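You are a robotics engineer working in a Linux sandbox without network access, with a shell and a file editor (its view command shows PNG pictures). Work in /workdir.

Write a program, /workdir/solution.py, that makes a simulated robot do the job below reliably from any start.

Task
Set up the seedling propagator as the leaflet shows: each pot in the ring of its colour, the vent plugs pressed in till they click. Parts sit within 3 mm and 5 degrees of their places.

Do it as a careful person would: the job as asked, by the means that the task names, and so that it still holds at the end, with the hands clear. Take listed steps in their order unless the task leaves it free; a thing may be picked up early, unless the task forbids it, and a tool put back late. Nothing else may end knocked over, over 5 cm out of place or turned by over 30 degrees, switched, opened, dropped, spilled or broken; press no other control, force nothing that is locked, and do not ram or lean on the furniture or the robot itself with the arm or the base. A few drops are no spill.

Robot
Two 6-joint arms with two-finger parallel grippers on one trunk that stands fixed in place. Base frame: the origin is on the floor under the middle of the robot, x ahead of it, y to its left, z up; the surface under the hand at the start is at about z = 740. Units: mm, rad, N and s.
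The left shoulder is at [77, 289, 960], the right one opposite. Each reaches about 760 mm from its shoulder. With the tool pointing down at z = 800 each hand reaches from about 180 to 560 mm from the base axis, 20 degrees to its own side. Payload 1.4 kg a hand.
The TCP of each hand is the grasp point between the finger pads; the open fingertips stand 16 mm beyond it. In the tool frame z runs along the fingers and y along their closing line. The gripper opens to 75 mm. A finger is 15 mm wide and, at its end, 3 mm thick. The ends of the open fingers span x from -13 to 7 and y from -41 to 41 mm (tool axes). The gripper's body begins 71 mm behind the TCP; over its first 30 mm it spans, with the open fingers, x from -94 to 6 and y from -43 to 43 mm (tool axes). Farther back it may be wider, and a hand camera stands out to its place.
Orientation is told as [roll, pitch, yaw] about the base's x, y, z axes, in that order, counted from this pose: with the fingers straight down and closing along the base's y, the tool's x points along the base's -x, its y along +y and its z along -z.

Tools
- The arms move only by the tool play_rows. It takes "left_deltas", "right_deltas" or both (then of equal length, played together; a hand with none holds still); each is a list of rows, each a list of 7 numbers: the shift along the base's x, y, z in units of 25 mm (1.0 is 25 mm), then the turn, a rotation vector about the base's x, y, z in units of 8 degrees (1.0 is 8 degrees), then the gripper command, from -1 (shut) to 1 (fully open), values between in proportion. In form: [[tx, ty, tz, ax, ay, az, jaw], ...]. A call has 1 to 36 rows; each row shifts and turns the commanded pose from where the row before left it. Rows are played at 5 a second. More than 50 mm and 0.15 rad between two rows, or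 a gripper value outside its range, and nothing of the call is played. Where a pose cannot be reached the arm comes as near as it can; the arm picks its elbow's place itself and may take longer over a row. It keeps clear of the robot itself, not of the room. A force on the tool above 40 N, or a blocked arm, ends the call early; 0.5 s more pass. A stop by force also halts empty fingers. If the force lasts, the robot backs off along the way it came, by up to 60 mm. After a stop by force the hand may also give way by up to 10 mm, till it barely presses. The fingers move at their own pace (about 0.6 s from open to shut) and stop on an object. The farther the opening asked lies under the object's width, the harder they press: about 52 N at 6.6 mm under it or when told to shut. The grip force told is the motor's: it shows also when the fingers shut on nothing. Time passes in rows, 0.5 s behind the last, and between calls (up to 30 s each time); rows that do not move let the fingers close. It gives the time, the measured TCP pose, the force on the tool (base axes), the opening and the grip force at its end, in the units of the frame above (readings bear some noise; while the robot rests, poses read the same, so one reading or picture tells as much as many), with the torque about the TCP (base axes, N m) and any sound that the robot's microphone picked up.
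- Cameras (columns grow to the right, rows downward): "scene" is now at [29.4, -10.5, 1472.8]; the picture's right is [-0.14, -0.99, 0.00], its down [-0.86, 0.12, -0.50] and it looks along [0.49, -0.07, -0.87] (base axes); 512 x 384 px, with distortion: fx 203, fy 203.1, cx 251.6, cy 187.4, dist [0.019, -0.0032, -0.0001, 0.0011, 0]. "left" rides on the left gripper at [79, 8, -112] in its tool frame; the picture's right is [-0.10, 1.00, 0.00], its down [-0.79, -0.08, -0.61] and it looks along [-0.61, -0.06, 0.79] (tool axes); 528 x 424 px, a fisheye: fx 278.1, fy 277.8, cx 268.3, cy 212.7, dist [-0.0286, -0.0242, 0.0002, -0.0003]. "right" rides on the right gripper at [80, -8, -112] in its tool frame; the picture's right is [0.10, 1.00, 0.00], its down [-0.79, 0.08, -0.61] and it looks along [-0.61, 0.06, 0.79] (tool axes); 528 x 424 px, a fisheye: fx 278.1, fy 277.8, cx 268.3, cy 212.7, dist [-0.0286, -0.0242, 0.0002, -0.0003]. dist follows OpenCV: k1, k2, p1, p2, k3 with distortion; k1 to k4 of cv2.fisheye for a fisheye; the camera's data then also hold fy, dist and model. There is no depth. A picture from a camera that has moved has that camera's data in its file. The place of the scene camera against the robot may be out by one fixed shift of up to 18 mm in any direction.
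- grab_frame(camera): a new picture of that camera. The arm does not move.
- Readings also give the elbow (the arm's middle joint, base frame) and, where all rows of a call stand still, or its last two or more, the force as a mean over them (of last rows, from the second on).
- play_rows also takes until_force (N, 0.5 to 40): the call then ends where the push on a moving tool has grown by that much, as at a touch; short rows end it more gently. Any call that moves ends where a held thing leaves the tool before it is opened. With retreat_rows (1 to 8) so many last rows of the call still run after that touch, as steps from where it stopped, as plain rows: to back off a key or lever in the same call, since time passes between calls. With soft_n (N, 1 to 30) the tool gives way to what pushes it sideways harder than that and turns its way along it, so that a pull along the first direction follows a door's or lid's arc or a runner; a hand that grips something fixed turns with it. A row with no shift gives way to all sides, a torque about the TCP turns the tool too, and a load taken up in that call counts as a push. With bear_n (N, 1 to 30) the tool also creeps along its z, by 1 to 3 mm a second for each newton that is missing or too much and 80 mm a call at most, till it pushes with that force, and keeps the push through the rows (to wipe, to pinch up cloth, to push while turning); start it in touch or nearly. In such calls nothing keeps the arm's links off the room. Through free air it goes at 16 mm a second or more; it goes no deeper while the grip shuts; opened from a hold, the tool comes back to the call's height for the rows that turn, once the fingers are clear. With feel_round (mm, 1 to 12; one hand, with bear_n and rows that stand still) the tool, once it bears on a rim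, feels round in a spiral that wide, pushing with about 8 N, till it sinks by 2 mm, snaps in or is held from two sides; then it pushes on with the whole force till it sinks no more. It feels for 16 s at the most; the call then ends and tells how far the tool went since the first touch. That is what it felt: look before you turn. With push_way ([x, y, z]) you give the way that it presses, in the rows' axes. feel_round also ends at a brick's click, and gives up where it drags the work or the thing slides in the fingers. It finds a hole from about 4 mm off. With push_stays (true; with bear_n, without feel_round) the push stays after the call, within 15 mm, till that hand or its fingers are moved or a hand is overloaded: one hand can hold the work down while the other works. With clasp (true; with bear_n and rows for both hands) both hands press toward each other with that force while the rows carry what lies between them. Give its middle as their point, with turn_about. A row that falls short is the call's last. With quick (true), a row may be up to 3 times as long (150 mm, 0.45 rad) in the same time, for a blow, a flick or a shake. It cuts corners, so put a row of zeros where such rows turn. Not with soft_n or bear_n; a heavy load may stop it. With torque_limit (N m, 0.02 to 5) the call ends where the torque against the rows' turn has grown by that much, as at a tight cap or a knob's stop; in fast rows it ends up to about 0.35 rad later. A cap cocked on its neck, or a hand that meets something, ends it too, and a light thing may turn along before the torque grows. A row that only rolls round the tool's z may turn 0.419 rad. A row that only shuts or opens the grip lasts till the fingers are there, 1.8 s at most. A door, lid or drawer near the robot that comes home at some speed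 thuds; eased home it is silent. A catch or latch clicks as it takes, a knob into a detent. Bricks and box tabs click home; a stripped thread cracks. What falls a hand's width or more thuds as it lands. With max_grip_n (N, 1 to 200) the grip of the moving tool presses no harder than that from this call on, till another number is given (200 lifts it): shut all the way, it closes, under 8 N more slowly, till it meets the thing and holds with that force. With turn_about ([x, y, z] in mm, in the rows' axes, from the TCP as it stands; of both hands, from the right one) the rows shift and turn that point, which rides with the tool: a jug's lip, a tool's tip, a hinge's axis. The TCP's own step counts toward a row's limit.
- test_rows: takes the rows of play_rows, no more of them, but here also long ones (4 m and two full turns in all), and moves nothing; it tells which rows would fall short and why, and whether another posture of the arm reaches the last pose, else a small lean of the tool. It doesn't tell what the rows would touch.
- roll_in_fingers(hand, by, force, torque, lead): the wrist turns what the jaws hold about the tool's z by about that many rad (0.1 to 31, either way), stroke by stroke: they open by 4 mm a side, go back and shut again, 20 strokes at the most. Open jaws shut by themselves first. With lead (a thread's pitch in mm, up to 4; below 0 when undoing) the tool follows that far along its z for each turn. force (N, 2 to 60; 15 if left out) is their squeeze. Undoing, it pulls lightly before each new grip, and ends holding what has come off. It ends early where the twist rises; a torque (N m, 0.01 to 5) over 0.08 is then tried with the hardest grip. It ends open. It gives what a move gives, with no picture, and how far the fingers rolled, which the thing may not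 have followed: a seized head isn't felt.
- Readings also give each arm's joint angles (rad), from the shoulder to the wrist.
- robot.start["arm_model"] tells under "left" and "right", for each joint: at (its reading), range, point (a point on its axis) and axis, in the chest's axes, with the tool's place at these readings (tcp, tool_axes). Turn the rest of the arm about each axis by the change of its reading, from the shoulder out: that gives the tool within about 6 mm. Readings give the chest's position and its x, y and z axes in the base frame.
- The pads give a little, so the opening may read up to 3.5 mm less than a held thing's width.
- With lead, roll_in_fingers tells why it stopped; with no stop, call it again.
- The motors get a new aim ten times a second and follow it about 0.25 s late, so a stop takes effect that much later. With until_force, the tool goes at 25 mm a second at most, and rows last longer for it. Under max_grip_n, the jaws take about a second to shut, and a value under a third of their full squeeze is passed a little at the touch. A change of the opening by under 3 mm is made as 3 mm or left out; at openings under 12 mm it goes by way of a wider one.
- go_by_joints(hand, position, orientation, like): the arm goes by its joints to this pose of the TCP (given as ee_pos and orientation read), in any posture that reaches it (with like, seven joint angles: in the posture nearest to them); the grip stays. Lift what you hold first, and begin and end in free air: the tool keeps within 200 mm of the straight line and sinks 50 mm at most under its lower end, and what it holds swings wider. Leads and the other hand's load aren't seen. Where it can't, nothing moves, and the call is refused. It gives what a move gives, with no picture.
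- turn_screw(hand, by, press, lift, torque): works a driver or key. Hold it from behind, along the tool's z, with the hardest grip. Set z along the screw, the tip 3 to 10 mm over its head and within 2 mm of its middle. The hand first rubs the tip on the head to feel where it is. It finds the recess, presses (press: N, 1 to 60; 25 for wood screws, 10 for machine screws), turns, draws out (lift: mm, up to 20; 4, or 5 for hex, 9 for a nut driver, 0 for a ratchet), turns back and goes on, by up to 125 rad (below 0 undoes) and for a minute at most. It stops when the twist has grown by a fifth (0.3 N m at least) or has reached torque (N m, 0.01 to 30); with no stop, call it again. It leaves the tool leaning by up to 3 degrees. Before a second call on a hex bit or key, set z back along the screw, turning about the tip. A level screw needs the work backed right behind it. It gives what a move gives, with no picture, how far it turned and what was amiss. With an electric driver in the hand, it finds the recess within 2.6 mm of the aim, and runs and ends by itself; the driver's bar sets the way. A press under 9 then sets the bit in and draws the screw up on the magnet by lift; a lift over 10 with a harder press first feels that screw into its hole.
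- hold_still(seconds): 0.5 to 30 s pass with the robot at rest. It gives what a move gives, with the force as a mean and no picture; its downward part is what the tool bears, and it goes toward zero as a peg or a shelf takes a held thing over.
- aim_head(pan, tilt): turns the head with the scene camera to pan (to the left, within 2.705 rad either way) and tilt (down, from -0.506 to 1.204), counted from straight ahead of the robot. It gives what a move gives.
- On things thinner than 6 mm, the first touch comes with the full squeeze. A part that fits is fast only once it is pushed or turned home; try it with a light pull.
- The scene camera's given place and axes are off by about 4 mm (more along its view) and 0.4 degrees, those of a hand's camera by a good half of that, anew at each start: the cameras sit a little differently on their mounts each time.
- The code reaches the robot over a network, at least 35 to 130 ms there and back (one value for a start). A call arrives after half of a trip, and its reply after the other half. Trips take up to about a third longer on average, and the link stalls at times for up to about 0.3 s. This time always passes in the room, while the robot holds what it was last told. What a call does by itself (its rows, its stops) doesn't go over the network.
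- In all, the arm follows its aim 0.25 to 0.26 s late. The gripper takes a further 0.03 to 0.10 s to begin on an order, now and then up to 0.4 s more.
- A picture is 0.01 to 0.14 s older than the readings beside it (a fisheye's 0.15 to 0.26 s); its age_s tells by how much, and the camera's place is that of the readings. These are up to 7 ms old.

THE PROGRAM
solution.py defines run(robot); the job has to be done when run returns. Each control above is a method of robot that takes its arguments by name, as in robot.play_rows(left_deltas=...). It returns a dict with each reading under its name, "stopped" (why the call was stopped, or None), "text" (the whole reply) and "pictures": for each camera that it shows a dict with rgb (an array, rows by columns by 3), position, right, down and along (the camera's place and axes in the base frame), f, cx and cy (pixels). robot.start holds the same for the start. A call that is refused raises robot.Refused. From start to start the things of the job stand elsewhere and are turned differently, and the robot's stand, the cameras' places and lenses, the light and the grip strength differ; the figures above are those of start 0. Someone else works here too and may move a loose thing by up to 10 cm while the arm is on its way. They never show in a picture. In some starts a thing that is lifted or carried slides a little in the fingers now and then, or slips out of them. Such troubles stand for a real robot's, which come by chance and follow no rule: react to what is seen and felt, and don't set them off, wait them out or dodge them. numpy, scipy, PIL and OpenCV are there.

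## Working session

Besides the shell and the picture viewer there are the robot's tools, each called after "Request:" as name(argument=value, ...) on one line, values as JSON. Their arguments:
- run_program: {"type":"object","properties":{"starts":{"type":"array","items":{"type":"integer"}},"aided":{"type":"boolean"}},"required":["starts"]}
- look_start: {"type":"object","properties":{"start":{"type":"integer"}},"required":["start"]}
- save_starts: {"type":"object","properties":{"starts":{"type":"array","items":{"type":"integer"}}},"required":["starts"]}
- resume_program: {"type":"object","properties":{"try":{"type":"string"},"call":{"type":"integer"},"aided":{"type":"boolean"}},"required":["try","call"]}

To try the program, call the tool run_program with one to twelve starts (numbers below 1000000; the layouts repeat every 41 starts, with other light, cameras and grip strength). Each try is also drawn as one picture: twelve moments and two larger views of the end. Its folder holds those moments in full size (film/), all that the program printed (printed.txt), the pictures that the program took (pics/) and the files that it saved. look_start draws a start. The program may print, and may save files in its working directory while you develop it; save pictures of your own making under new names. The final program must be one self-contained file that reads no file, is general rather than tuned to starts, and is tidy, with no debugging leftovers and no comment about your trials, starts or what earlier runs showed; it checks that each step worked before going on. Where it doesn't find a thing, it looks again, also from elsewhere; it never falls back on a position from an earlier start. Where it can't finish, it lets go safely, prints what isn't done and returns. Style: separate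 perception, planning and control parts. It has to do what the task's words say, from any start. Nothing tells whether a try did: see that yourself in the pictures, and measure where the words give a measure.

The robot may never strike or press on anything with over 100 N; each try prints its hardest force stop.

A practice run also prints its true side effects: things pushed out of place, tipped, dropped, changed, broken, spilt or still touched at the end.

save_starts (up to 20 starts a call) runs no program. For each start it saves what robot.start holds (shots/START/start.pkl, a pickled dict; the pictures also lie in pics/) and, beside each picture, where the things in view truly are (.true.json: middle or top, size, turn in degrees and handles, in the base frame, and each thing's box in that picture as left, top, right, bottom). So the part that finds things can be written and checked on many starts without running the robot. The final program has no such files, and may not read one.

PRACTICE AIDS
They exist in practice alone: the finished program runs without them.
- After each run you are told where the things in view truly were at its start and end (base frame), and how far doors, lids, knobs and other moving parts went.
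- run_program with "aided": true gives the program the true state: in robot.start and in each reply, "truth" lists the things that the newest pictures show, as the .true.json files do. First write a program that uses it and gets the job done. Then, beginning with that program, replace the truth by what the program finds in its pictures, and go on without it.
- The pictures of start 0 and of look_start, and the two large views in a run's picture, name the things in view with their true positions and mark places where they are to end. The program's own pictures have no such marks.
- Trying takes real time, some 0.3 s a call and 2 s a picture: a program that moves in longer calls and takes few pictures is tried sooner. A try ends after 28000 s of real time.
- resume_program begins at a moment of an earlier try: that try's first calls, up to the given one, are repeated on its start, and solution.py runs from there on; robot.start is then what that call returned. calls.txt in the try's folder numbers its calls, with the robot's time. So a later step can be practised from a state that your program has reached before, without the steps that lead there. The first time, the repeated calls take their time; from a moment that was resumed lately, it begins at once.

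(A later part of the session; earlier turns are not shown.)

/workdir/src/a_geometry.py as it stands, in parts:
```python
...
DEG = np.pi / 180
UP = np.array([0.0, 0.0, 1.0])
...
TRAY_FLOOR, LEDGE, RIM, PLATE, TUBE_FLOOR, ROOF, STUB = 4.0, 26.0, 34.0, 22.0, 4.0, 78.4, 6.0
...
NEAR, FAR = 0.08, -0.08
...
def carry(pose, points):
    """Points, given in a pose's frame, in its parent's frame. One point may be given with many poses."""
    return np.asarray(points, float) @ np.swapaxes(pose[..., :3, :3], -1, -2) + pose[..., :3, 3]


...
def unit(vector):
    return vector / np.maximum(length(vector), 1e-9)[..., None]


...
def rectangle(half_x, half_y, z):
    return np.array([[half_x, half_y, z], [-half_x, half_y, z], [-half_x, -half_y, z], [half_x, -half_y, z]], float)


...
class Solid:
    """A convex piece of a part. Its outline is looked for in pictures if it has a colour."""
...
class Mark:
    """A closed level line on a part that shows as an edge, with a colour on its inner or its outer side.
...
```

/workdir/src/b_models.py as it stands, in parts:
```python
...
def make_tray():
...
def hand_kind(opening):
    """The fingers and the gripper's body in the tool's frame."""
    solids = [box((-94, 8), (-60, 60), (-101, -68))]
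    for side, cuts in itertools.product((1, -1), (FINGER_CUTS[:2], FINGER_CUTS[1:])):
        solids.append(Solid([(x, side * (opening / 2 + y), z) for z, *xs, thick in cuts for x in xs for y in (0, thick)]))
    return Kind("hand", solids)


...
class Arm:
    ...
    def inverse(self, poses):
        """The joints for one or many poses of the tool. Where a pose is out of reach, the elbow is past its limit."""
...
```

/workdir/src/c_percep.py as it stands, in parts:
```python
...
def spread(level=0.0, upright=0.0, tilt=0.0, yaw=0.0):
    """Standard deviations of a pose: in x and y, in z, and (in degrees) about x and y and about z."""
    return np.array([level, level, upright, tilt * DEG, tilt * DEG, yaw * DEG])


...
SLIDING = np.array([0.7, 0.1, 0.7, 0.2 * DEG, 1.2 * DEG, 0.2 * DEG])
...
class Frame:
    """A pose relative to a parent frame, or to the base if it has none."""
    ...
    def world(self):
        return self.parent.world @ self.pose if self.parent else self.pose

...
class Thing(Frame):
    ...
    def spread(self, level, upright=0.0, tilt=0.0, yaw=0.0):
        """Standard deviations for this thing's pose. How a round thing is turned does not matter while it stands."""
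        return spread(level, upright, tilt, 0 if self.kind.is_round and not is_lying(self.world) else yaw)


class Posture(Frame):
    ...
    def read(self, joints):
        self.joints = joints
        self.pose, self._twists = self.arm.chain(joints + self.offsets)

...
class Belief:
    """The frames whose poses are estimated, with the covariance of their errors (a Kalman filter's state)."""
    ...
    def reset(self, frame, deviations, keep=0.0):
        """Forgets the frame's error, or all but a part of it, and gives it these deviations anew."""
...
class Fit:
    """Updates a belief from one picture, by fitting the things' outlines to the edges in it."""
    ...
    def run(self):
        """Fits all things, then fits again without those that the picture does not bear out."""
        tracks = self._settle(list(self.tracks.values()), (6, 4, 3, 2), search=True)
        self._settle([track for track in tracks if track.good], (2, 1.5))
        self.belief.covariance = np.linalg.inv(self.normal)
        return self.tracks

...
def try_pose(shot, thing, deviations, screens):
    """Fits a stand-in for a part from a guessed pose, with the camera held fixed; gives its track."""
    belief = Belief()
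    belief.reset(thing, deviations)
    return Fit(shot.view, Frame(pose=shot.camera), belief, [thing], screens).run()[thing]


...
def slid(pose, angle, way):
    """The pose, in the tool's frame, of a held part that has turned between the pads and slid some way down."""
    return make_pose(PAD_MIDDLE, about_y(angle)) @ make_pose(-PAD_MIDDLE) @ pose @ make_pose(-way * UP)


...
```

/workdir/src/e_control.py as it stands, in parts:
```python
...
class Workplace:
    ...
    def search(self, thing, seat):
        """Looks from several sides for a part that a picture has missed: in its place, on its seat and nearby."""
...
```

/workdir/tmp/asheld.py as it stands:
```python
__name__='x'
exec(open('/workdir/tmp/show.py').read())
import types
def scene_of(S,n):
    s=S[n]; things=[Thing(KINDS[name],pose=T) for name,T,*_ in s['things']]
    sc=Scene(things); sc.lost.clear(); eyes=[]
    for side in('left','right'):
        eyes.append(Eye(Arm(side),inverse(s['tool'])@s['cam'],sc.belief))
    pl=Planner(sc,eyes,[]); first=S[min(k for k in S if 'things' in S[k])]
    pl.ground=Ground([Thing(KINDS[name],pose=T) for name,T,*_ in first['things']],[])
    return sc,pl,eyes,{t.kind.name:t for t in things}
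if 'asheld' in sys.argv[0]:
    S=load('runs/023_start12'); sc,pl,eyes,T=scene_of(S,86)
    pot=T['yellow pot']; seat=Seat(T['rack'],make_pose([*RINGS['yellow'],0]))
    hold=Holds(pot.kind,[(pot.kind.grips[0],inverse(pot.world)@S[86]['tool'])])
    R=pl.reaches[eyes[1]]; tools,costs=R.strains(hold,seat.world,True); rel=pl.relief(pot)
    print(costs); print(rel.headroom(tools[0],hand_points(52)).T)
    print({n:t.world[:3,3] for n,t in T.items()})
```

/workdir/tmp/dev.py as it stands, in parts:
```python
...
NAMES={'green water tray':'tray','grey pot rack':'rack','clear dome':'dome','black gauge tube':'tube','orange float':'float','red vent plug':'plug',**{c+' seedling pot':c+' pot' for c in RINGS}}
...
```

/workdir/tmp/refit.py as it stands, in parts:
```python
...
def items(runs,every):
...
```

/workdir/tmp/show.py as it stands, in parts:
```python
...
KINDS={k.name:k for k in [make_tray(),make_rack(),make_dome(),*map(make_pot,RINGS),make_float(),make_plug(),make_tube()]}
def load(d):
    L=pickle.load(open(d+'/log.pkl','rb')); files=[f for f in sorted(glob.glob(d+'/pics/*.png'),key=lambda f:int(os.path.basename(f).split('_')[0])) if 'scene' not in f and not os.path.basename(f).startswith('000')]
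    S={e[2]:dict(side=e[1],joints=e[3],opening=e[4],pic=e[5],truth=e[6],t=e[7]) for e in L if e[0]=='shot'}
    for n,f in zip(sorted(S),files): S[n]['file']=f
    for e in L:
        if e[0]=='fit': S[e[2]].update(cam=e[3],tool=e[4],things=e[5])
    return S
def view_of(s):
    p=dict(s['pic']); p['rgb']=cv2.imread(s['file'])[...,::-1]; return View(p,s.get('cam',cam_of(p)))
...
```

```bash
cd /workdir && python tmp/sum.py 022 023 026 027 | grep -E "^0|(tube|float).*d.*d.*d" | cut -c1-200; awk '$1>=386 && $1<533' runs/028_start0/dbg.txt | grep -v "lower\|entered" | cut -c1-150
```

```text
022_start1 TRACEBACK END 20.2
022_start12 TRACEBACK END 20.3
022_start14 TRACEBACK END 16.0
022_start15 TRACEBACK END 15.3
022_start17 TRACEBACK END 18.5
022_start22 TRACEBACK END 15.6
022_start25 TRACEBACK END 15.4
022_start26 TRACEBACK END 13.3
022_start28 TRACEBACK END 19.4
022_start5 TRACEBACK END 12.7
023_start1 
023_start12 
023_start14 
023_start17 
023_start22 
023_start26 
023_start28 
023_start5 
026_start11 
026_start7 
   646 tube r22/15(0.3) ... RF44/0.79/t14 d24.2 .... d20.4 . d20.9 .... d22.3 .. d23.4 .... RF46/0.78/t16 d29.1 .. RF45/0.78/t13 d25.5 .... d23.8 [the tube does not go in] RF57/0.81/t16 r5.29 
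   884 tube r22/20(0.6) .. d22.4 ... d22.9 ... d22.4 .. d22.6 .... d22.7 ... RF52/0.71/t18 d28.3 .... d22.6 .. d23.0 [the tube does not go in] r6.93 
  1097 tube r22/15(1.0) . d23.5 . d23.3 ... d23.3 .... RF47/0.73/t18 d29.0 .... d22.4 .. d22.4 . RF45/0.72/t3 d27.4 .... d24.2 [the tube does not go in] r1.37 S:tube 
  1318 tube r22/25(2.6) .... d23.5 .. RF44/0.80/t6 d23.6 .... RF54/0.70/t8 d22.2 .... d16.0 .... RF41/0.73/t9 d22.8 .... d1.39 r1.38 ok 
  1672 float r12/20(0.7) .. d39.8 . d39.9 .... d40.4 .. RF56/0.80/t2 d45.4 .... d44.0 .... d43.2 .... d43.0 .. d42.7 [the float does not go in] r0.99 
  1901 float r12/20(0.7) .... d40.7 ... d40.5 . d40.7 .. d40.5 . d40.4 ... d40.3 .. d40.9 .. d40.6 [the float does not go in] r1.72 
  2150 float l12/30(1.9) .... d41.9 .... d41.6 .. d41.8 . d41.9 . d42.0 .. d42.1 .... d43.0 . d42.6 [the float does not go in] r4.29 
  2349 float l12/20(0.5) .. d40.4 ... d40.4 ... d40.6 .... d41.2 .. d41.2 .... d41.8 . d42.0 .... d42.5 [the float does not go in] r4.53 
  2646 float l12/20(0.6) .... d39.6 .... d39.2 .... d39.2 .... d39.1 .... d39.0 .... d39.0 .... d39.0 .... d38.9 [the float does not go in] r1.78 
  3016 float l12/20(1.6) . d39.4 .. d39.7 .. d40.5 .... d40.7 .... d40.9 .... d41.4 .. d41.8 . d41.9 [the float does not go in] r7.89 
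  3222 float l12/25(2.0) .... d40.0 .... d39.7 .... d39.5 .... d39.5 .... d39.3 .... d39.2 .. d39.5 .... d39.4 [the float does not go in] r1.29 END 3776.4
027_start11 
 402.9   #48 m3 tube 51/0.98 e[-1.3  1.8 -0. ]t0.0/0 rack 156/0.81 e[-1.6  1.1 -0. ]y0.2t0.0/0
 405.8   #49 m1 tube 68/0.99 e[-1.4  2.  -0. ]t0.0/0 rack 118/0.73 e[-1.4  0.9 -0. ]y0.2t0.1/0
 409.3   #50 m2 tube 77/0.98 e[-1.5  2.1 -0. ]t0.0/0 rack 74/0.76 e[-1.2  0.8 -0. ]y0.1t0.1/0
 412.3 grasp miss [0.5 0.5 0.4][ 0.3  0.5 -0.1]
 414.0 closed 20.8 22
 414.0   #51 m3 tube 58/0.96 e[-1.1  2.5  0.2]t0.8/0 rack 94/0.75 e[-1.2  0.8 -0. ]y0.1t0.1/0
 416.1   #52 m1 tube 58/0.97 e[-1.1  2.4 -0.3]t0.4/1 rack 145/0.78 e[-1.2  0.8 -0. ]y0.1t0.2/0
 426.2   #53 m2 tube 56/0.91 e[-0.5  2.  -0.2]t1.0/0 rack 466/0.99 e[-1.4  2.3 -0.1]y0.3t0.2/0
 431.0   #54 m3 tube 57/0.65 e[-1.5  2.8 -0.4]t0.7/1 rack 497/0.99 e[-1.3  2.4 -0.1]y0.3t0.2/0
 431.0 align [ 0.4 -0.4  1.3][-0.2 -0.8  0. ]
 435.6   #55 m3 tube 40/0.82 e[-0.5  2.4 -0.2]t0.5/2 rack 489/0.99 e[-1.4  2.5 -0.1]y0.3t0.1/0
 435.6 down [  1.3  -0.9 -17.9][-0.1 -0.5  0. ] fault 18.1 [ 1.2 -1.3  3.8]
 445.2   #56 m7 tube 53/0.85 e[-1.3  2.1 -0.7]t3.7/2 rack 487/0.98 e[-1.4  1.8 -0.1]y0.3t0.1/0
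 445.2 align [ 3.3 -0.6  1.6][-0.7 -3.6  0. ]
 449.9   #57 m3 tube 59/0.69 e[-2.3  2.6 -0.6]t0.5/5 rack 491/0.99 e[-1.5  1.8 -0.1]y0.3t0.1/0
 449.9 align [ 0.1  0.2 -2.5][-0.1 -0.5  0. ]
 454.2   #58 m3 tube 55/0.73 e[-1.8  2.5 -0.8]t0.8/5 rack 490/0.99 e[-1.6  1.9 -0.1]y0.3t0.1/0
 454.2 align [0.6 0.3 0.6][-0.2 -0.8  0. ]
 458.5   #59 m3 tube 54/0.79 e[-2.7  2.5 -0.2]t2.1/6 rack 487/0.99 e[-1.5  1.9 -0.1]y0.3t0.1/0
 458.5 down [  1.    0.3 -20.9][-0.3 -2.1  0. ] fault 21.31 [ 0.7 -0.7  3.6]
 462.8   #60 m3 tube 60/0.62 e[-3.   2.9  0.4]t0.3/9 rack 487/0.99 e[-1.6  2.  -0.1]y0.3t0.1/0
 462.8 align [-0.9 -0.3 -0.5][-0.2 -0.3  0. ]
 470.8   #61 m6 tube 55/0.70 e[-2.1  1.6  0.7]t0.6/9 rack 483/0.99 e[-1.6  2.  -0.1]y0.2t0.1/0
 470.8 align [0.1 0.  1.1][-0.4 -0.6  0. ]
 473.8   #62 m2 tube 52/0.80 e[-2.8  2.4 -0.7]t1.3/9 rack 476/0.99 e[-1.6  2.  -0.1]y0.2t0.1/0
 473.8 down [  0.7  -0.5 -20.5][-0.3 -1.3  0. ] fault 20.71 [-0.5 -0.6  4.3]
 479.5   #63 m4 tube 53/0.65 e[-2.7  2.5 -0.2]t0.5/10 rack 468/0.98 e[-1.6  2.1 -0.2]y0.2t0.1/0
 479.5 align [-0.2 -0.1 -1. ][-0.  -0.5  0. ]
 482.9   #64 m2 tube 43/0.78 e[-3.   1.7 -0.2]t0.8/11 rack 435/0.98 e[-1.7  2.2 -0.2]y0.2t0.1/0
 482.9 down [  1.1  -0.3 -20. ][ 0.4  0.6 -0. ] fault 20.11 [-1.5  0.8  3.1]
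 489.8   #65 m5 tube 44/0.65 e[-2.8  2.1 -0.2]t0.9/11 rack 460/0.98 e[-1.6  1.6 -0.2]y0.2t0.1/0
 489.8 align [ 1.7  1.8 -0. ][ 0.1 -0.8  0. ]
 491.4   #66 m1 tube 43/0.63 e[-2.9  2.6 -0.1]t0.9/11 rack 459/0.98 e[-1.6  1.8 -0.2]y0.2t0.1/0
 491.4 align [ 0.8  0.3 -0.1][-0.2 -0.9  0. ]
 498.2   #67 m5 tube 45/0.56 e[-3.7  2.3 -0.4]t1.1/12 rack 461/0.98 e[-1.7  1.7 -0.2]y0.2t0.1/0
 498.2 align [-0.4 -0.5  0.3][-0.5 -1.   0. ]
 502.8   #68 m3 tube 45/0.72 e[-4.3  1.8 -0.5]t1.6/13 rack 440/0.98 e[-1.6  1.9 -0.2]y0.2t0.1/0
 502.8    refit 42/0.78/t2 42/0.91/t10 True
 502.8 down [ -9.4  -0.3 -19.2][ 0.4  9.5 -0. ] fault 22.83 [ 0.  -0.7  4.9]
 514.2   #69 m7 tube 56/0.73 e[-0.2  2.1 -1.8]t2.0/4 rack 473/0.99 e[-1.4  2.2 -0.2]y0.2t0.1/0
 514.2 align [ 1.4  1.7 -1.4][-0.2 -2.   0. ]
 517.7   #70 m2 tube 52/0.77 e[ 0.5  1.6 -2. ]t0.9/5 rack 469/0.99 e[-1.4  2.2 -0.2]y0.1t0.1/0
 517.7 align [0.3 0.4 0.8][ 0.2 -0.8  0. ]
 528.2   #71 m8 tube 25/0.86 e[ 0.6  2.1 -2.3]t1.1/7 rack 448/0.97 e[-1.4  2.2 -0.2]y0.1t0.1/0
 528.2 down [-1.4  0.3  1.1][ 0.4  1.  -0. ] fault 1.87 [ 0.3 -0.9  1.6]
 532.8   #72 m3 tube 40/0.97 e[-1.1  2.7 -0.3]t1.2/0 rack 468/0.99 e[-1.4  2.3 -0.2]y0.1t0.1/0
 532.8 released [-1.7  0.5  0.1][-0.2  1.2 -0. ] fault 1.82
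 532.8 DONE tube
 532.8 MOVE float left w 12 tilt 10 cost 0.0 from [351. 105. 740.] to [470.  24. 748.] cpu 94
```

```bash
cd /workdir && export OMP_NUM_THREADS=1 && cat > tmp/tilt.py <<'E'
exec(open('/workdir/tmp/asheld.py').read().split("if 'asheld'")[0])
S=load('runs/'+sys.argv[1]); name=sys.argv[2]; nm=[k for k,v in NAMES.items() if v==name][0]
for n in range(int(sys.argv[3]),int(sys.argv[4])+1):
    s=S[n]; things=[Thing(KINDS[k],pose=T) for k,T,*_ in s['things']]; th=[t for t in things if t.kind.name==name][0]
    shot=types.SimpleNamespace(view=view_of(s),camera=s['cam']); fr=Frame(pose=s['tool']); own=inverse(s['tool'])@th.world
    screens=[t for t in things if t is not th]+[Thing(hand_kind(round(s['opening'])),pose=s['tool'])]
    out=[]
    for a,w in [(0,0)]+[(a,0) for a in (-18,-12,-6,6,12,18)]:
        t=try_pose(shot,Thing(th.kind,fr,slid(own,a*DEG,w)),3*SLIDING,screens); out.append(f"{t.count}/{t.match:.2f}/{np.degrees(np.arcsin(t.thing.world[0,2])):+.0f}")
    print(n,'true',[t['tilt'] for t in s['truth'] if t['name']==nm],f'est {np.degrees(np.arcsin(th.world[0,2])):+.0f} |',*out)
E
python tmp/tilt.py 028_start0 tube 53 71; python tmp/show.py 028_start0 1.6 3 54:tube:70 59:tube:70 60:tube:70 64:tube:70 67:tube:70 70:tube:70
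```

```text
53 true [0] est +1 | 56/0.91/+1 52/0.58/-14 56/0.93/+0 56/0.92/+1 57/0.88/+2 48/0.46/+15 51/0.39/+19
54 true [1] est +1 | 54/0.89/+7 52/0.63/-13 53/0.74/-8 55/0.88/+7 52/0.91/+8 52/0.88/+10 42/0.75/+16
55 true [2] est +1 | 40/0.80/+2 37/0.76/-16 35/0.85/-10 36/0.88/-4 43/0.78/+8 44/0.56/+11 43/0.44/+18
56 true [2] est +4 | 53/0.87/+5 52/0.62/-13 53/0.81/+4 52/0.84/+5 53/0.88/+7 52/0.71/+11 42/0.57/+23
57 true [5] est +0 | 43/0.69/+8 54/0.76/-12 55/0.80/-10 56/0.76/-6 45/0.64/+12 47/0.60/+15 47/0.50/+18
58 true [5] est +1 | 43/0.87/+8 54/0.71/-13 55/0.77/-9 53/0.77/+5 42/0.83/+10 43/0.81/+13 42/0.72/+22
59 true [6] est +2 | 43/0.77/+6 42/0.77/-15 49/0.74/-3 52/0.83/+4 43/0.68/+9 42/0.64/+17 40/0.59/+23
60 true [9] est +0 | 49/0.59/+1 54/0.73/-13 55/0.75/-8 58/0.74/-5 51/0.51/+12 54/0.49/+14 54/0.36/+18
61 true [9] est +1 | 45/0.67/+8 54/0.69/-16 56/0.72/-10 53/0.76/-4 45/0.66/+11 46/0.61/+13 45/0.56/+17
62 true [9] est +1 | 52/0.81/+2 40/0.85/-15 40/0.85/-9 42/0.85/-4 41/0.86/+8 41/0.75/+15 42/0.70/+26
63 true [10] est +1 | 46/0.69/+7 55/0.76/-15 55/0.77/-12 45/0.69/-3 48/0.63/+9 48/0.55/+12 46/0.44/+16
64 true [11] est -1 | 42/0.80/-1 40/0.93/-17 40/0.95/-12 42/0.91/-8 41/0.81/+2 42/0.62/+11 40/0.75/+29
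65 true [11] est +1 | 43/0.63/+5 55/0.68/-14 52/0.73/-11 45/0.70/-2 50/0.69/+8 46/0.62/+11 46/0.50/+16
66 true [11] est +1 | 47/0.74/+6 55/0.73/-14 56/0.73/-10 43/0.67/-1 47/0.70/+9 48/0.64/+12 47/0.57/+17
67 true [12] est +1 | 47/0.55/+5 55/0.76/-15 55/0.77/-8 44/0.68/-0 48/0.63/+8 49/0.62/+12 49/0.54/+17
68 true [13] est +2 | 42/0.78/+2 40/0.93/-15 42/0.91/-10 42/0.74/-0 43/0.73/+8 42/0.67/+17 43/0.57/+22
69 true [4] est +2 | 55/0.69/+3 50/0.54/-17 53/0.70/-6 54/0.72/-1 54/0.68/+6 45/0.55/+11 44/0.44/+21
70 true [5] est +1 | 51/0.77/+3 52/0.59/-17 53/0.64/-8 53/0.69/-2 53/0.74/+6 42/0.56/+14 44/0.51/+21
71 true [7] est -1 | 26/0.84/-2 27/0.78/-19 26/0.85/-13 25/0.87/-8 27/0.73/+3 17/0.70/+8 18/0.73/+14
```

View /workdir/tmp/m.png

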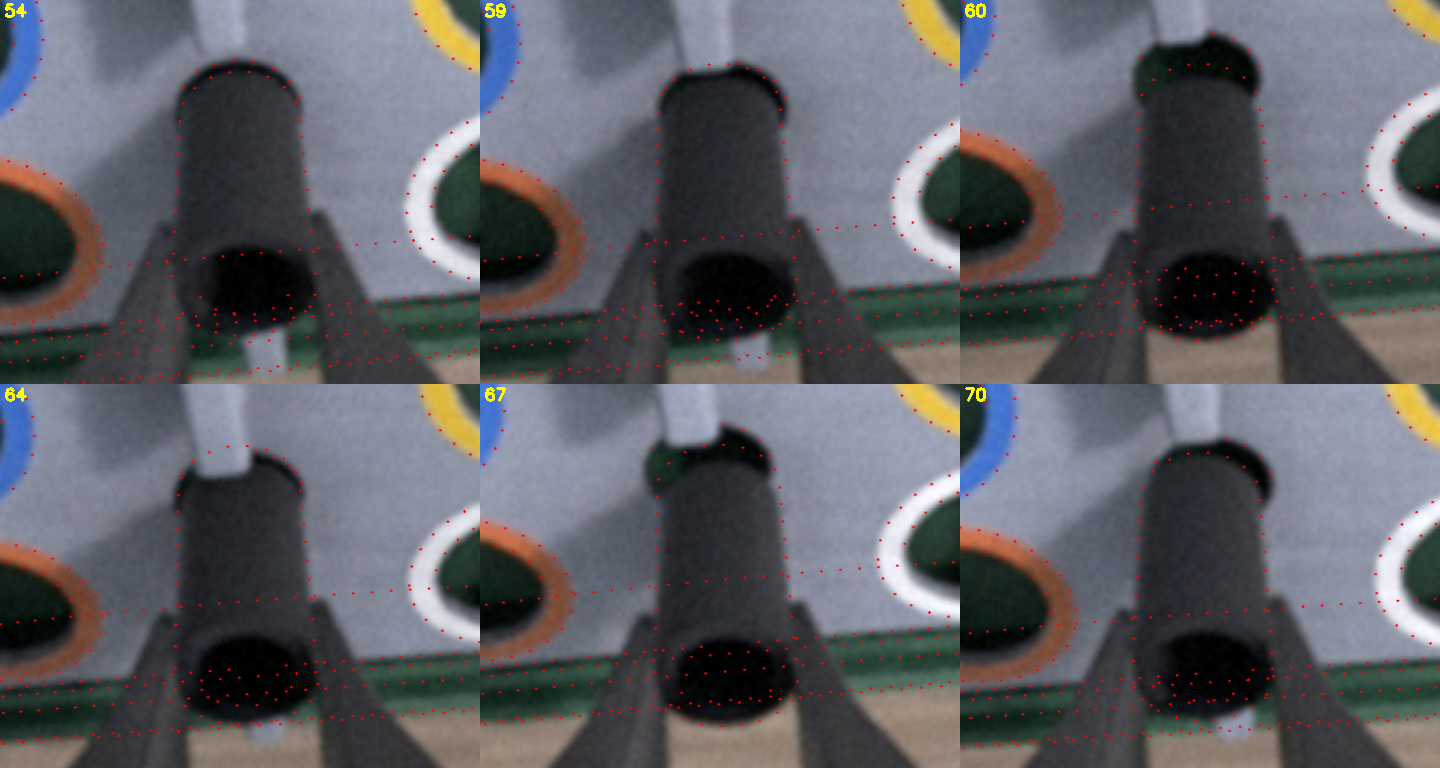

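```bash
cd /workdir && export OMP_NUM_THREADS=1 && cat > tmp/rackbias.py <<'E'
exec(open('/workdir/tmp/asheld.py').read().split("if 'asheld'")[0])
import re
for d in sorted(glob.glob('runs/0[2-9][3-9]*')+glob.glob('runs/0[3-9]*')):
    try: T=open(d+'/dbg.txt').read()
    except: continue
    for blk in T.split(' MOVE ')[1:]:
        if not blk.startswith('rack') or ' down [' not in blk: continue
        S=load(d); L=blk.splitlines(); out=[]; errs=[]
        for i,l in enumerate(L):
            m=re.search(r'#(\d+) m\d+ rack \S+ e\[(.*?)\]y(\S+)t\S+ tray (\S+) e\[(.*?)\]y(\S+)t',l)
            if m: last=m; 
            if ' align ' in l or ' down ' in l:
                n=int(last[1]); s=S[n]; tr=[T_ for k,T_,*_ in s['things'] if k=='tray'][0]; ah=unit((tr[:3,3]-s['cam'][:3,3])*[1,1,0]); ac=np.cross(UP,ah)
                e=np.array(last[2].split(),float)-np.array(last[5].split(),float); errs.append([e@ah,e@ac,e[2],float(last[3])-float(last[6])])
            if ' down ' in l:
                ms=np.array(re.search(r'down \[(.*?)\]',l)[1].split(),float); out.append(f"({ms@ah:.1f},{ms@ac:.1f},{ms[2]:.1f})")
        print(d[5:],blk.split('cost')[0][5:],f'ang {np.degrees(np.arccos(abs(ah@tr[:3,0]))):.0f}',last[4],'err',np.mean(errs,0).round(1),*out)
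E
python tmp/rackbias.py
```

```text
023_start1 right w 7 tilt 20  ang 87 355/0.83 err [-1.1  0.2  0.2 -0.1] (-3.9,0.9,-2.3) (-2.4,-0.7,-3.4) (-2.8,0.6,-3.2) (-0.2,0.3,-0.8)
023_start12 right w 7 tilt 15  ang 85 367/0.65 err [-0.7 -0.7  0.1  0.2] (-1.7,-2.0,-4.0) (-1.2,-2.9,-2.1) (-2.1,-1.4,-3.4) (1.9,-0.4,-3.6) (-0.8,-2.5,-1.7) (-0.8,0.6,-0.4)
023_start14 right w 7 tilt 35  ang 88 324/0.80 err [-1.2 -0.  -0.8 -0.6] (-0.9,1.5,-0.1)
023_start17 right w 7 tilt 35  ang 87 294/0.83 err [-1.9 -0.3  0.2  0.2] (-1.3,-0.6,-3.4) (-1.2,-1.2,-3.7) (-1.6,-0.7,-4.1) (-0.6,-0.6,-4.5) (0.3,-1.3,-0.6)
023_start22 right w 7 tilt 10  ang 86 342/0.74 err [-0.9 -0.3  0.  -0. ] (-0.9,0.3,0.2)
023_start26 right w 7 tilt 25  ang 88 376/0.76 err [-1.2  0.5  0.1 -0.1] (-0.4,-0.1,-0.4)
023_start28 right w 7 tilt 15  ang 82 379/0.66 err [ 1.5  0.2 -0.8 -0. ] (-1.5,-1.5,-3.5) (0.5,-1.3,-3.4) (-1.5,-1.0,-3.4) (4.1,-0.6,-3.5) (0.9,-0.4,-0.2)
023_start5 right w 26 tilt 35  ang 12 330/0.72 err [-0.2  0.  -0.3  0.2] (-0.3,0.9,-0.7)
026_start11 right w 7 tilt 15  ang 85 385/0.62 err [-0.8 -0.7  0.2  0.2] (0.4,-0.6,0.2)
026_start7 right w 7 tilt 15  ang 87 333/0.80 err [-1.   0.1 -0.3  0.1] (0.7,-0.8,-0.5)
028_start0 right w 7 tilt 20  ang 86 363/0.58 err [-1.7 -0.7  0.2 -0. ] (-1.2,-1.8,-3.9) (-1.4,-1.5,-3.9) (-3.3,-1.6,-2.3) (0.7,0.0,0.9)
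028_start19 right w 7 tilt 15  ang 85 371/0.72 err [-0.2 -0.3 -0.4  0.1] (-1.8,2.3,-3.4) (-0.7,3.0,-1.7) (-2.1,-0.3,-3.1) (1.0,2.8,-1.6) (0.3,-0.6,0.1)
028_start22 right w 7 tilt 10  ang 87 343/0.72 err [-0.9 -0.3 -0.   0.1] (-2.5,0.5,-3.4) (-2.7,0.1,-3.4) (-3.3,-0.2,-2.8) (0.1,-0.2,-0.3)
028_start25 right w 7 tilt 25  ang 86 369/0.75 err [-1.2 -0.4 -0.2  0. ] (-2.2,0.1,-2.7) (-2.0,0.0,-3.5) (-3.2,0.2,-2.1) (1.0,0.1,-0.6)
028_start5 right w 26 tilt 30  ang 13 365/0.70 err [ 1.1 -0.4 -0.7  0. ] (0.1,0.0,0.3)
028_start6 right w 7 tilt 10  ang 89 336/0.70 err [-0.   0.1 -0.   0.1] (0.1,-1.0,0.4)
```

```bash
cd /workdir && export OMP_NUM_THREADS=1 && awk '$1>=90 && $1<189' runs/028_start25/dbg.txt | cut -c1-150 | head -60
```

```text
  95.5   #11 m13 rack 427/0.86 e[ 2.7 -1.6 -0. ]y-0.5t0.0/0 tray 0/0.00 e[ 2.3 -0.1  0. ]y-0.1t0.0/0
 100.7   #12 m2 rack 428/0.82 e[ 2.4 -1.9 -0. ]y-0.5t0.0/0 tray 0/0.00 e[ 2.2 -0.1  0. ]y-0.1t0.0/0
 103.4   #13 m1 rack 374/0.79 e[ 2.4 -1.9 -0. ]y-0.5t0.0/0 tray 0/0.00 e[ 2.2 -0.1  0. ]y-0.1t0.0/0
 103.4 grasp miss [0.7 0.2 1.3][ 0.1 -0.2  0. ]
 105.1 closed 7.2 7
 105.1   #14 m1 rack 402/0.81 e[ 2.3 -1.9 -0.3]y-0.4t0.3/0 tray 0/0.00 e[ 2.2 -0.2  0. ]y-0.1t0.0/0
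 107.0   #15 m1 rack 406/0.79 e[ 2.2 -2.9 -0.3]y-0.4t1.6/2 tray 0/0.00 e[ 2.2 -0.2  0. ]y-0.1t0.0/0
 119.1   #16 m2 rack 417/0.78 e[ 1.3 -0.6  0.9]y-0.7t0.5/0 tray 241/0.92 e[ 2.9 -0.5  0. ]y-0.1t0.0/0
 124.5   #17 m1 rack 417/0.78 e[1.3 0.5 0.8]y0.0t0.3/0 tray 172/0.89 e[ 2.9 -0.2  0. ]y-0.1t0.0/0
 127.8   #18 m2 rack 418/0.78 e[ 1.3 -0.2  0.4]y0.1t0.3/0 tray 107/0.90 e[ 3.1 -0.2  0. ]y-0.0t0.0/0
 127.8 align [ 0.9 -1.1  0.7][-0.1 -0.3 -0.2]
 129.8 entered [-0.1  0.   1.6][-0.6  0.6 -0. ] [ 1.5  1.9 -0.3]
 131.0    lower 16.87 [  2.    0.1 -15.4][ 0.1 -0.1 -0.1] [-1.2 -0.8 -1.3]
 132.2    lower 13.37 [ -0.2  -0.4 -14.4][-0.6  0.5 -0. ] [ 0.5  0.5 -0.7]
 133.5    lower 9.87 [ 2.3 -0.2 -8.5][ 0.1 -0.2 -0.2] [-1.6 -1.5 -1. ]
 134.7    lower 6.5 [ 1.9  0.8 -5.7][-0.4  0.2 -0.3] [ 0.4 -0.1  0.9]
 135.9   #19 m6 rack 418/0.96 e[1.5 0.3 0.1]y-0.7t0.7/1 tray 217/0.79 e[ 3.3 -0.2  0. ]y-0.1t0.0/0
 135.9 align [ 0.5 -0.7  1.4][-0.6  0.4 -0.4]
 141.4   #20 m4 rack 418/0.95 e[ 1.5 -0.5 -0.1]y-0.1t0.5/1 tray 219/0.73 e[ 3.3 -0.1  0. ]y-0.1t0.0/0
 141.4 align [-0.3  0.3 -0.4][-0.4  0.4  0. ]
 143.4 entered [-2.5 -0.3 -0.9][-1.2  1.4  0. ] [-0.5  1.7  1.4]
 144.8    lower 0.9 [-0.2 -0.4 -2.7][-0.1  0.4 -0. ] [-1.5 -0.4  0.5]
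 146.1    lower -2.6 [-1.5  0.8 -1.9][0.  0.3 0.1] [-3.1 -0.1  2.4]
 147.5    lower -3 [-3.2  0.5 -2.3][-0.5  1.   0.1] [-1.   1.6  2. ]
 147.5   #21 m4 rack 342/0.97 e[ 1.4 -0.4 -0.3]y-0.1t1.4/1 tray 236/0.77 e[ 2.8 -0.2  0. ]y-0.1t0.0/0 BAD white pot:0.37
 147.5 down [-2.2  0.2 -2.7][-0.1  1.4 -0. ] fault 4.92 [-1.   1.6  2. ]
 150.9   #22 m2 rack 418/0.95 e[ 1.3 -0.1  0.3]y-0.1t0.2/0 tray 220/0.74 e[3.1 0.  0. ]y-0.2t0.0/0
 150.9 align [-0.2  0.2  0.2][ 0.2 -0.1 -0. ]
 152.9 entered [-2.4 -0.1 -0.4][-0.5  0.7  0.1] [0.  0.8 0.4]
 154.1    lower 0.39 [-2.4 -0.5 -3.7][-0.6  1.   0.1] [-0.2  0.7  2.3]
 155.3    lower -3 [-1.9 -0.2 -2.5][-0.1  0.4 -0. ] [-2.5 -1.3  1.4]
 155.3   #23 m3 rack 418/0.96 e[ 1.2 -0.3 -0.4]y-0.2t0.5/1 tray 237/0.74 e[ 2.4 -0.1  0. ]y-0.2t0.0/0
 155.3 down [-2.   0.1 -3.5][-0.1  0.5  0. ] fault 4.66 [-2.5 -1.3  1.4]
 159.7   #24 m3 rack 418/0.96 e[ 1.8  0.1 -0.3]y-0.2t0.2/0 tray 220/0.78 e[ 2.5 -0.1  0. ]y-0.2t0.0/0
 159.7 align [ 0.3 -0.3  0.9][ 0.1 -0.2 -0. ]
 161.9 entered [-1.7 -0.2 -0.6][-0.5  0.8 -0.1] [0.2 2.1 1.5]
 163.2    lower 0.62 [-0.7 -0.4 -3.2][-0.1  0.4 -0.2] [-1.9 -1.3  0.8]
 164.4    lower -2.88 [-1.6 -0.1 -2.4][-0.1  0.3 -0.1] [-2.2 -0.3  2.3]
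 165.8    lower -3 [-4.3 -0.2 -2.1][-0.4  1.4  0.1] [-0.5  1.3  2.8]
 165.8   #25 m4 rack 343/0.96 e[-0.1 -0.7 -0.9]y-0.4t2.0/2 tray 238/0.73 e[0.5 0.6 0. ]y-0.3t0.0/0 BAD white pot:0.37
 165.8 down [-3.2  0.3 -2.1][-0.   2.   0.1] fault 5.4 [-0.5  1.3  2.8]
 170.4   #26 m3 rack 417/0.97 e[ 0.7 -0.5 -0.1]y-0.5t0.4/1 tray 219/0.73 e[1.5 0.7 0. ]y-0.4t0.0/0 BAD white pot:0.39
 170.4 align [-0.6 -0.7 -0.3][ 0.2 -0.3  0.1]
 178.3   #27 m6 rack 417/0.97 e[ 0.9  0.1 -0.4]y0.3t0.4/1 tray 227/0.70 e[1.8 0.7 0. ]y-0.4t0.0/0
 178.3 align [-0.5  0.7 -0.1][ 0.2 -0.3  0.3]
 180.0   #28 m1 rack 417/0.96 e[ 1.1  0.1 -0.3]y-0.5t0.4/1 tray 218/0.74 e[2.  0.6 0. ]y-0.5t0.0/0
 180.0 align [-0.4  0.6 -0.1][ 0.2 -0.4  0. ]
 182.1 entered [-0.1 -0.   1.5][-0.5  0.3  0.1] [ 0.1  0.8 -1.2]
 183.3    lower -1.53 [ 0.1  1.  -0.3][-0.1  0.1  0. ] [-1.4 -1.2 -1.1]
 184.8    lower -3 [-0.9  1.  -0.7][-0.6  0.6  0.2] [0.3 0.7 2.8]
 184.8   #29 m3 rack 328/0.97 e[ 0.8  0.2 -0.3]y-0.5t0.9/1 tray 265/0.76 e[2.1 0.5 0. ]y-0.5t0.0/0
 184.8 down [ 1.   0.1 -0.6][-0.6  0.7 -0. ] fault 2.74 [0.3 0.7 2.8]
```

```bash
cd /workdir && export OMP_NUM_THREADS=1 && python tmp/show.py 028_start25 1.7 2 18 22
```

```text
(no output)
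```

View /workdir/tmp/m.png

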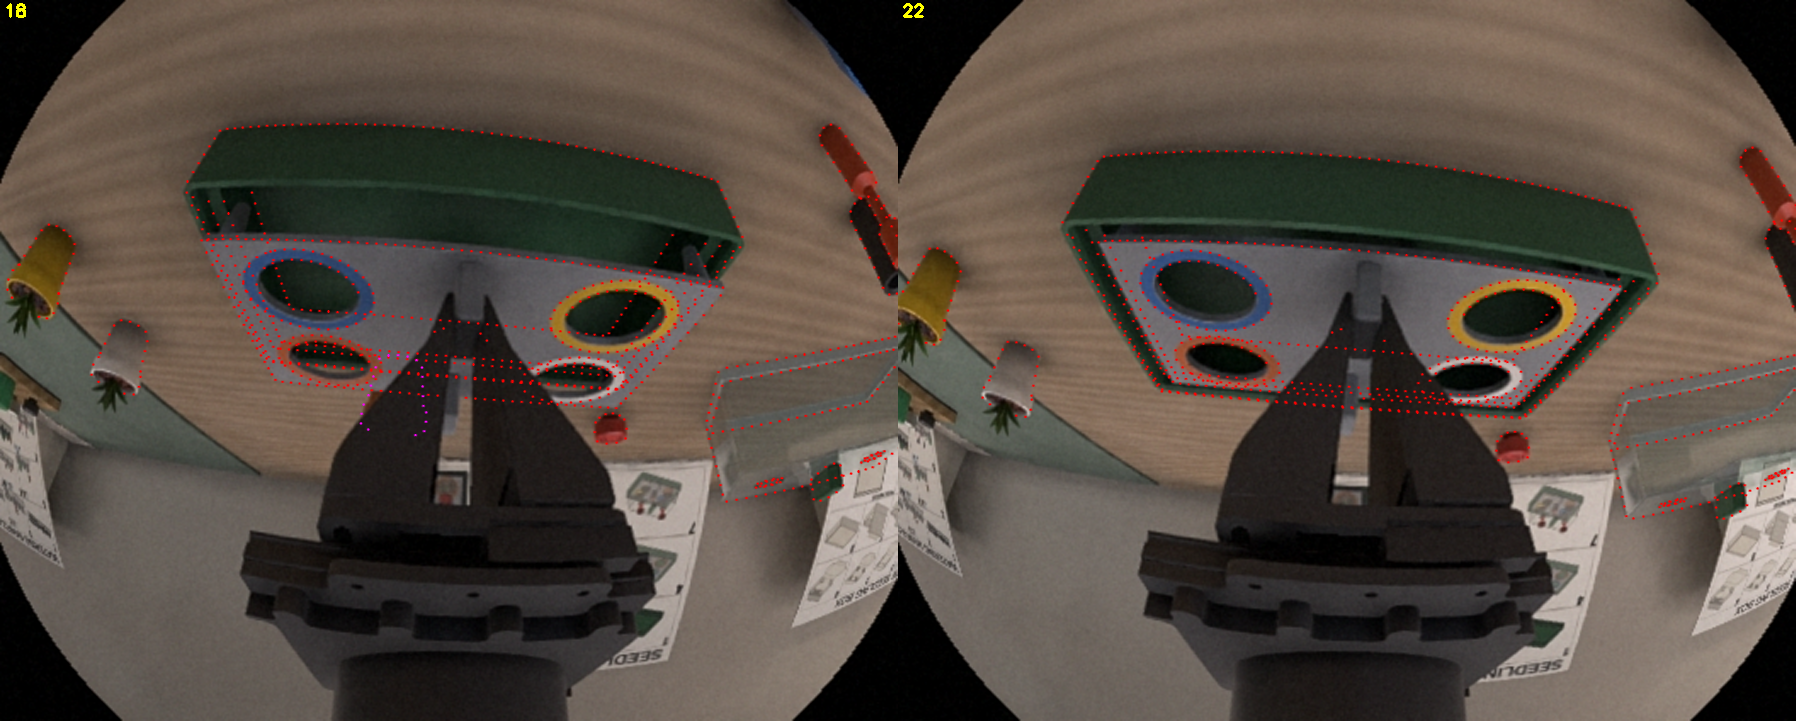

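```bash
cd /workdir && export OMP_NUM_THREADS=1 && cat > tmp/rackbias2.py <<'E'
exec(open('/workdir/tmp/asheld.py').read().split("if 'asheld'")[0])
import re,copy
cases=[]
for d in sorted(glob.glob('runs/0[2-9][3-9]*')+glob.glob('runs/0[3-9]*')):
    try: T=open(d+'/dbg.txt').read()
    except: continue
    for blk in T.split(' MOVE ')[1:]:
        if not blk.startswith('rack') or ' down [' not in blk: continue
        S=load(d); ns=[]
        for l in blk.splitlines():
            m=re.search(r'#(\d+) m\d+ rack',l)
            if m: n=int(m[1])
            if ' align ' in l: ns.append(n)
        cases.append((d[5:],[(S[n],view_of(S[n])) for n in ns[-3:]]))
def tray(variant):
    k=make_tray()
    if 'o' in variant: k.marks=k.marks+[Mark(rectangle(100.2,65.2,RIM-0.8),'light',True,NEAR,300)]
    if 'i' in variant: k.marks=k.marks+[Mark(rectangle(97.8,63,RIM),'light',False,NEAR,300)]
    if 'b' in variant:
        k.solids=[Solid(np.vstack([rectangle(101-dx,66-dy,z) for z in (1.6,RIM-1.6) for dx,dy in((1.6,0),(0,1.6))]+[rectangle(99.4,64.4,z) for z in (0,RIM)]),'green',True)]+k.solids[1:]
    return k
for variant in sys.argv[1:]:
    K=tray(variant); rows=[]
    for name,shots in cases:
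        es=[]
        for s,v in shots:
            W={k:T for k,T,*_ in s['things']}; tr,rk=Thing(K,pose=W['tray']),Thing(KINDS['rack'],pose=W['rack']); cam=Frame(pose=s['cam'])
            B=Belief(); B.reset(tr,spread(3,0.01,0.01,1)); B.reset(rk,spread(2,2,1,1)); B.reset(cam,spread(0.01,1.5,0.3,0.01))
            t=Fit(v,cam,B,[tr,rk],[tr,rk,Thing(hand_kind(round(s['opening'])),pose=s['tool'])]).run()
            TT={NAMES.get(x['name']):x for x in s['truth']}; ah=unit((tr.world[:3,3]-s['cam'][:3,3])*[1,1,0]); ac=np.cross(UP,ah)
            e=(carry(rk.world,22*UP)-TT['rack']['centre'])-(carry(tr.world,17*UP)-TT['tray']['centre']); es.append([e@ah,e@ac,e[2],t[tr].match,t[tr].count])
        rows.append(np.mean(es,0))
    rows=np.array(rows); np.set_printoptions(precision=2); print(variant,'mean',rows.mean(0),'sd',rows.std(0)[:3],rows[:,0].round(1))
E
python tmp/rackbias2.py - o i oi b bo boi
```

```text
- mean [ -1.05  -0.28  -0.2    0.76 202.4 ] sd [1.13 0.56 0.61] [-1.1 -1.1 -1.3 -1.8 -0.7 -1.1 -1.7 -1.1  0.4 -0.9 -4.5 -0.7 -1.  -0.7  1.  -0.5]
o mean [ -0.55  -0.24   0.     0.73 245.06] sd [1.24 0.58 0.65] [-1.3 -1.1 -2.  -1.8  0.2 -1.3 -1.7  1.9  0.4  0.3 -2.8 -0.7 -0.1 -0.3  1.6  0. ]
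i mean [ -0.51  -0.18  -0.24   0.71 248.81] sd [0.7  0.53 0.56] [-0.9 -1.1 -1.  -1.7 -0.5 -0.7 -0.9  0.   0.4 -0.6 -0.3 -0.7 -1.1  0.   1.4 -0.4]
oi mean [ -0.27  -0.23  -0.09   0.73 291.98] sd [0.84 0.58 0.66] [-1.  -1.1 -1.3 -1.6  0.2 -0.8 -0.9  1.   0.4  0.1 -0.3 -0.7 -0.3  0.7  1.4  0.1]
b mean [ -0.37  -0.29  -0.29   0.73 204.6 ] sd [1.3  0.6  0.65] [-0.  -1.2  0.6 -0.3  0.2  0.4 -1.6 -1.   0.3  0.1 -4.6 -0.6 -0.1  0.7  1.   0.2]
bo mean [ -0.01  -0.19  -0.26   0.76 247.54] sd [1.13 0.61 0.58] [-0.2 -1.2  0.5 -0.4  0.5  0.2 -1.6  1.9  0.3  0.5 -2.8 -0.6  0.   0.7  1.6  0.4]
boi mean [  0.12  -0.24  -0.27   0.77 294.1 ] sd [0.71 0.58 0.56] [-0.1 -1.2  0.7 -0.4  0.4  0.2 -1.   1.   0.3  0.5 -0.7 -0.6 -0.1  0.8  1.4  0.5]
```

```bash
cd /workdir && export OMP_NUM_THREADS=1 && sed -e "s/startswith('rack')/startswith('dome')/; s/m\\\\d+ rack'/m\\\\d+ dome'/; s/KINDS\['rack'\],pose=W\['rack'\]/KINDS['dome'],pose=W['dome']/; s/22\*UP)-TT\['rack'\]/50*UP)-TT['dome']/; s/ns\[-3:\]/ns[-1:]/" -e "s/\[tr,rk,Thing(hand/[tr,rk,*[Thing(KINDS[k],pose=T) for k,T,*_ in s['things'] if k not in('tray','dome')],Thing(hand/" tmp/rackbias2.py > tmp/domebias2.py && python tmp/domebias2.py - b bo bi boi
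```

```text
- mean [-1.34 -0.09 -0.81  0.43 16.57] sd [2.95 0.98 0.76] [  0.6  -0.4   0.4  -1.4  -0.1  -0.5 -11.7  -1.9  -0.1  -1.2  -0.3  -1.   -0.5  -0.6]
b mean [-1.24 -0.67 -0.67  0.41 17.14] sd [3.04 2.37 0.97] [  0.6  -0.1   0.4  -1.4  -0.1  -0.5 -12.   -1.7  -0.1  -1.   -0.3  -0.7  -0.2  -0.3]
bo mean [-2.49  0.08 -1.33  0.43 49.36] sd [2.65 0.97 0.74] [ 0.6 -4.1  0.4 -1.4 -0.1  1.2 -5.6 -3.7 -0.1 -5.5 -0.3 -5.2 -5.1 -6. ]
bi mean [-1.05 -0.27 -0.66  0.54 35.71] sd [2.67 1.35 0.96] [ 0.6  0.5  0.4 -2.2 -0.1 -2.9  0.5 -3.9 -0.1  0.4 -0.3  0.8 -9.2  0.8]
boi mean [ 0.04  0.23 -0.33  0.55 60.21] sd [1.33 1.16 0.9 ] [ 0.6  0.8  0.4 -2.2 -0.1  0.6  0.5 -3.7 -0.1  0.7 -0.3  0.9  1.4  0.9]
```

```bash
cd /workdir && export OMP_NUM_THREADS=1 && sed -e "s/startswith('rack')/startswith(('blue','tube'))/; s/m\\\\d+ rack'/m\\\\d+ '/; s/ns\[-3:\]/ns[-1:]/" -e "s/\[tr,rk,Thing(hand/[tr,rk,*[Thing(KINDS[k],pose=T) for k,T,*_ in s['things'] if k not in('tray','rack')],Thing(hand/; s/spread(3,0.01,0.01,1)/spread(1.5,0.01,0.01,1)/; s/spread(2,2,1,1)/spread(1.5,0.1,0.1,1)/" tmp/rackbias2.py > tmp/potbias2.py && python tmp/potbias2.py - b bo bi boi
```

```text
- mean [ -0.4    0.15  -0.27   0.72 302.38] sd [0.69 0.55 0.13] [ 0.2 -0.5 -0.5  0.1 -0.4  0.6 -1.9 -1.  -0.7  0.4 -0.3 -0.3  0.2  0.8 -0.8  0.4  0.1  0.   0.2 -0.8 -1.2 -0.4 -0.7 -1.2 -1.2 -0.3 -0.5 -0.5 -0.9 -2.5 -0.6  0.2  0.5
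 -0.1]
b mean [ -0.02   0.1   -0.28   0.72 302.79] sd [0.63 0.53 0.13] [ 0.4 -0.4 -0.1  0.1  0.   0.6 -0.9 -0.3 -0.   1.   0.6  0.2  0.4  0.8 -0.3  0.4  0.3  0.4  0.7 -0.2 -1.1  0.2 -0.3 -0.8 -0.7 -0.3  0.  -0.  -0.5 -2.2 -0.1  0.3  0.9
  0.4]
bo mean [  0.54   0.12  -0.28   0.74 357.56] sd [0.5  0.4  0.13] [ 1.  -0.4  0.5  0.1  0.6  0.6 -0.5  0.3  0.6  1.6  1.   0.8  0.9  0.8  0.3  1.1  0.9  0.8  1.2  0.3  0.5  0.6  0.1 -0.4 -0.1 -0.3  0.6  0.7  0.1  0.5  0.4  0.8  1.4
  1. ]
bi mean [ -0.29   0.16  -0.27   0.7  356.68] sd [1.08 0.51 0.14] [ 0.7 -0.4  0.1  0.1  0.3  0.6 -0.5 -0.  -2.3 -1.2 -0.4  0.7  0.8  0.8 -2.6  0.9  0.6  0.7 -0.9 -1.3  0.5  0.4 -0.  -0.4 -0.4 -0.3 -1.9 -1.7 -0.1  0.4 -2.4  0.7  1.2
 -2.6]
boi mean [  0.55   0.12  -0.28   0.76 411.44] sd [0.49 0.4  0.13] [ 1.  -0.4  0.4  0.1  0.6  0.6 -0.4  0.4  0.5  1.6  0.7  1.   0.9  0.8  0.4  1.   0.8  0.8  1.1  0.4  0.5  0.6  0.2 -0.3 -0.1 -0.3  0.5  0.7  0.1  0.7  0.4  0.8  1.4
  1.1]
```

```bash
cd /workdir && export OMP_NUM_THREADS=1 && for f in rack pot dome; do sed -i "s/rectangle(100.2,65.2,RIM-0.8)/rectangle(100.6,65.6,RIM-1.2)/; s/,rows\[:,0\].round(1))/,'max',np.abs(rows[:,0]).max().round(1))/" tmp/${f}bias2.py; python tmp/${f}bias2.py boi & done; wait
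```

```text
boi mean [-0.62  0.02 -0.65  0.51 57.93] sd [2.03 0.91 0.73] max 6.0
boi mean [  0.3    0.14  -0.28   0.76 411.15] sd [0.48 0.41 0.13] max 1.3
boi mean [  0.16  -0.19  -0.43   0.75 294.42] sd [0.66 0.57 0.52] max 1.4
```

```bash
cd /workdir && export OMP_NUM_THREADS=1 && for f in rack dome; do (sed -n '1,/cases.append/p' tmp/${f}bias2.py; echo "print([round(length(s['cam'][:3,3]-carry([T for k,T,*_ in s['things'] if k=='tray'][0],34*UP))) for _,sh in cases for s,v in sh[-1:]])") > tmp/o.py; python tmp/o.py; done
```

```text
[188, 127, 195, 186, 182, 184, 129, 155, 129, 189, 129, 132, 183, 188, 156, 183]
[197, 208, 215, 187, 210, 199, 207, 222, 215, 211, 211, 215, 212, 211]
```

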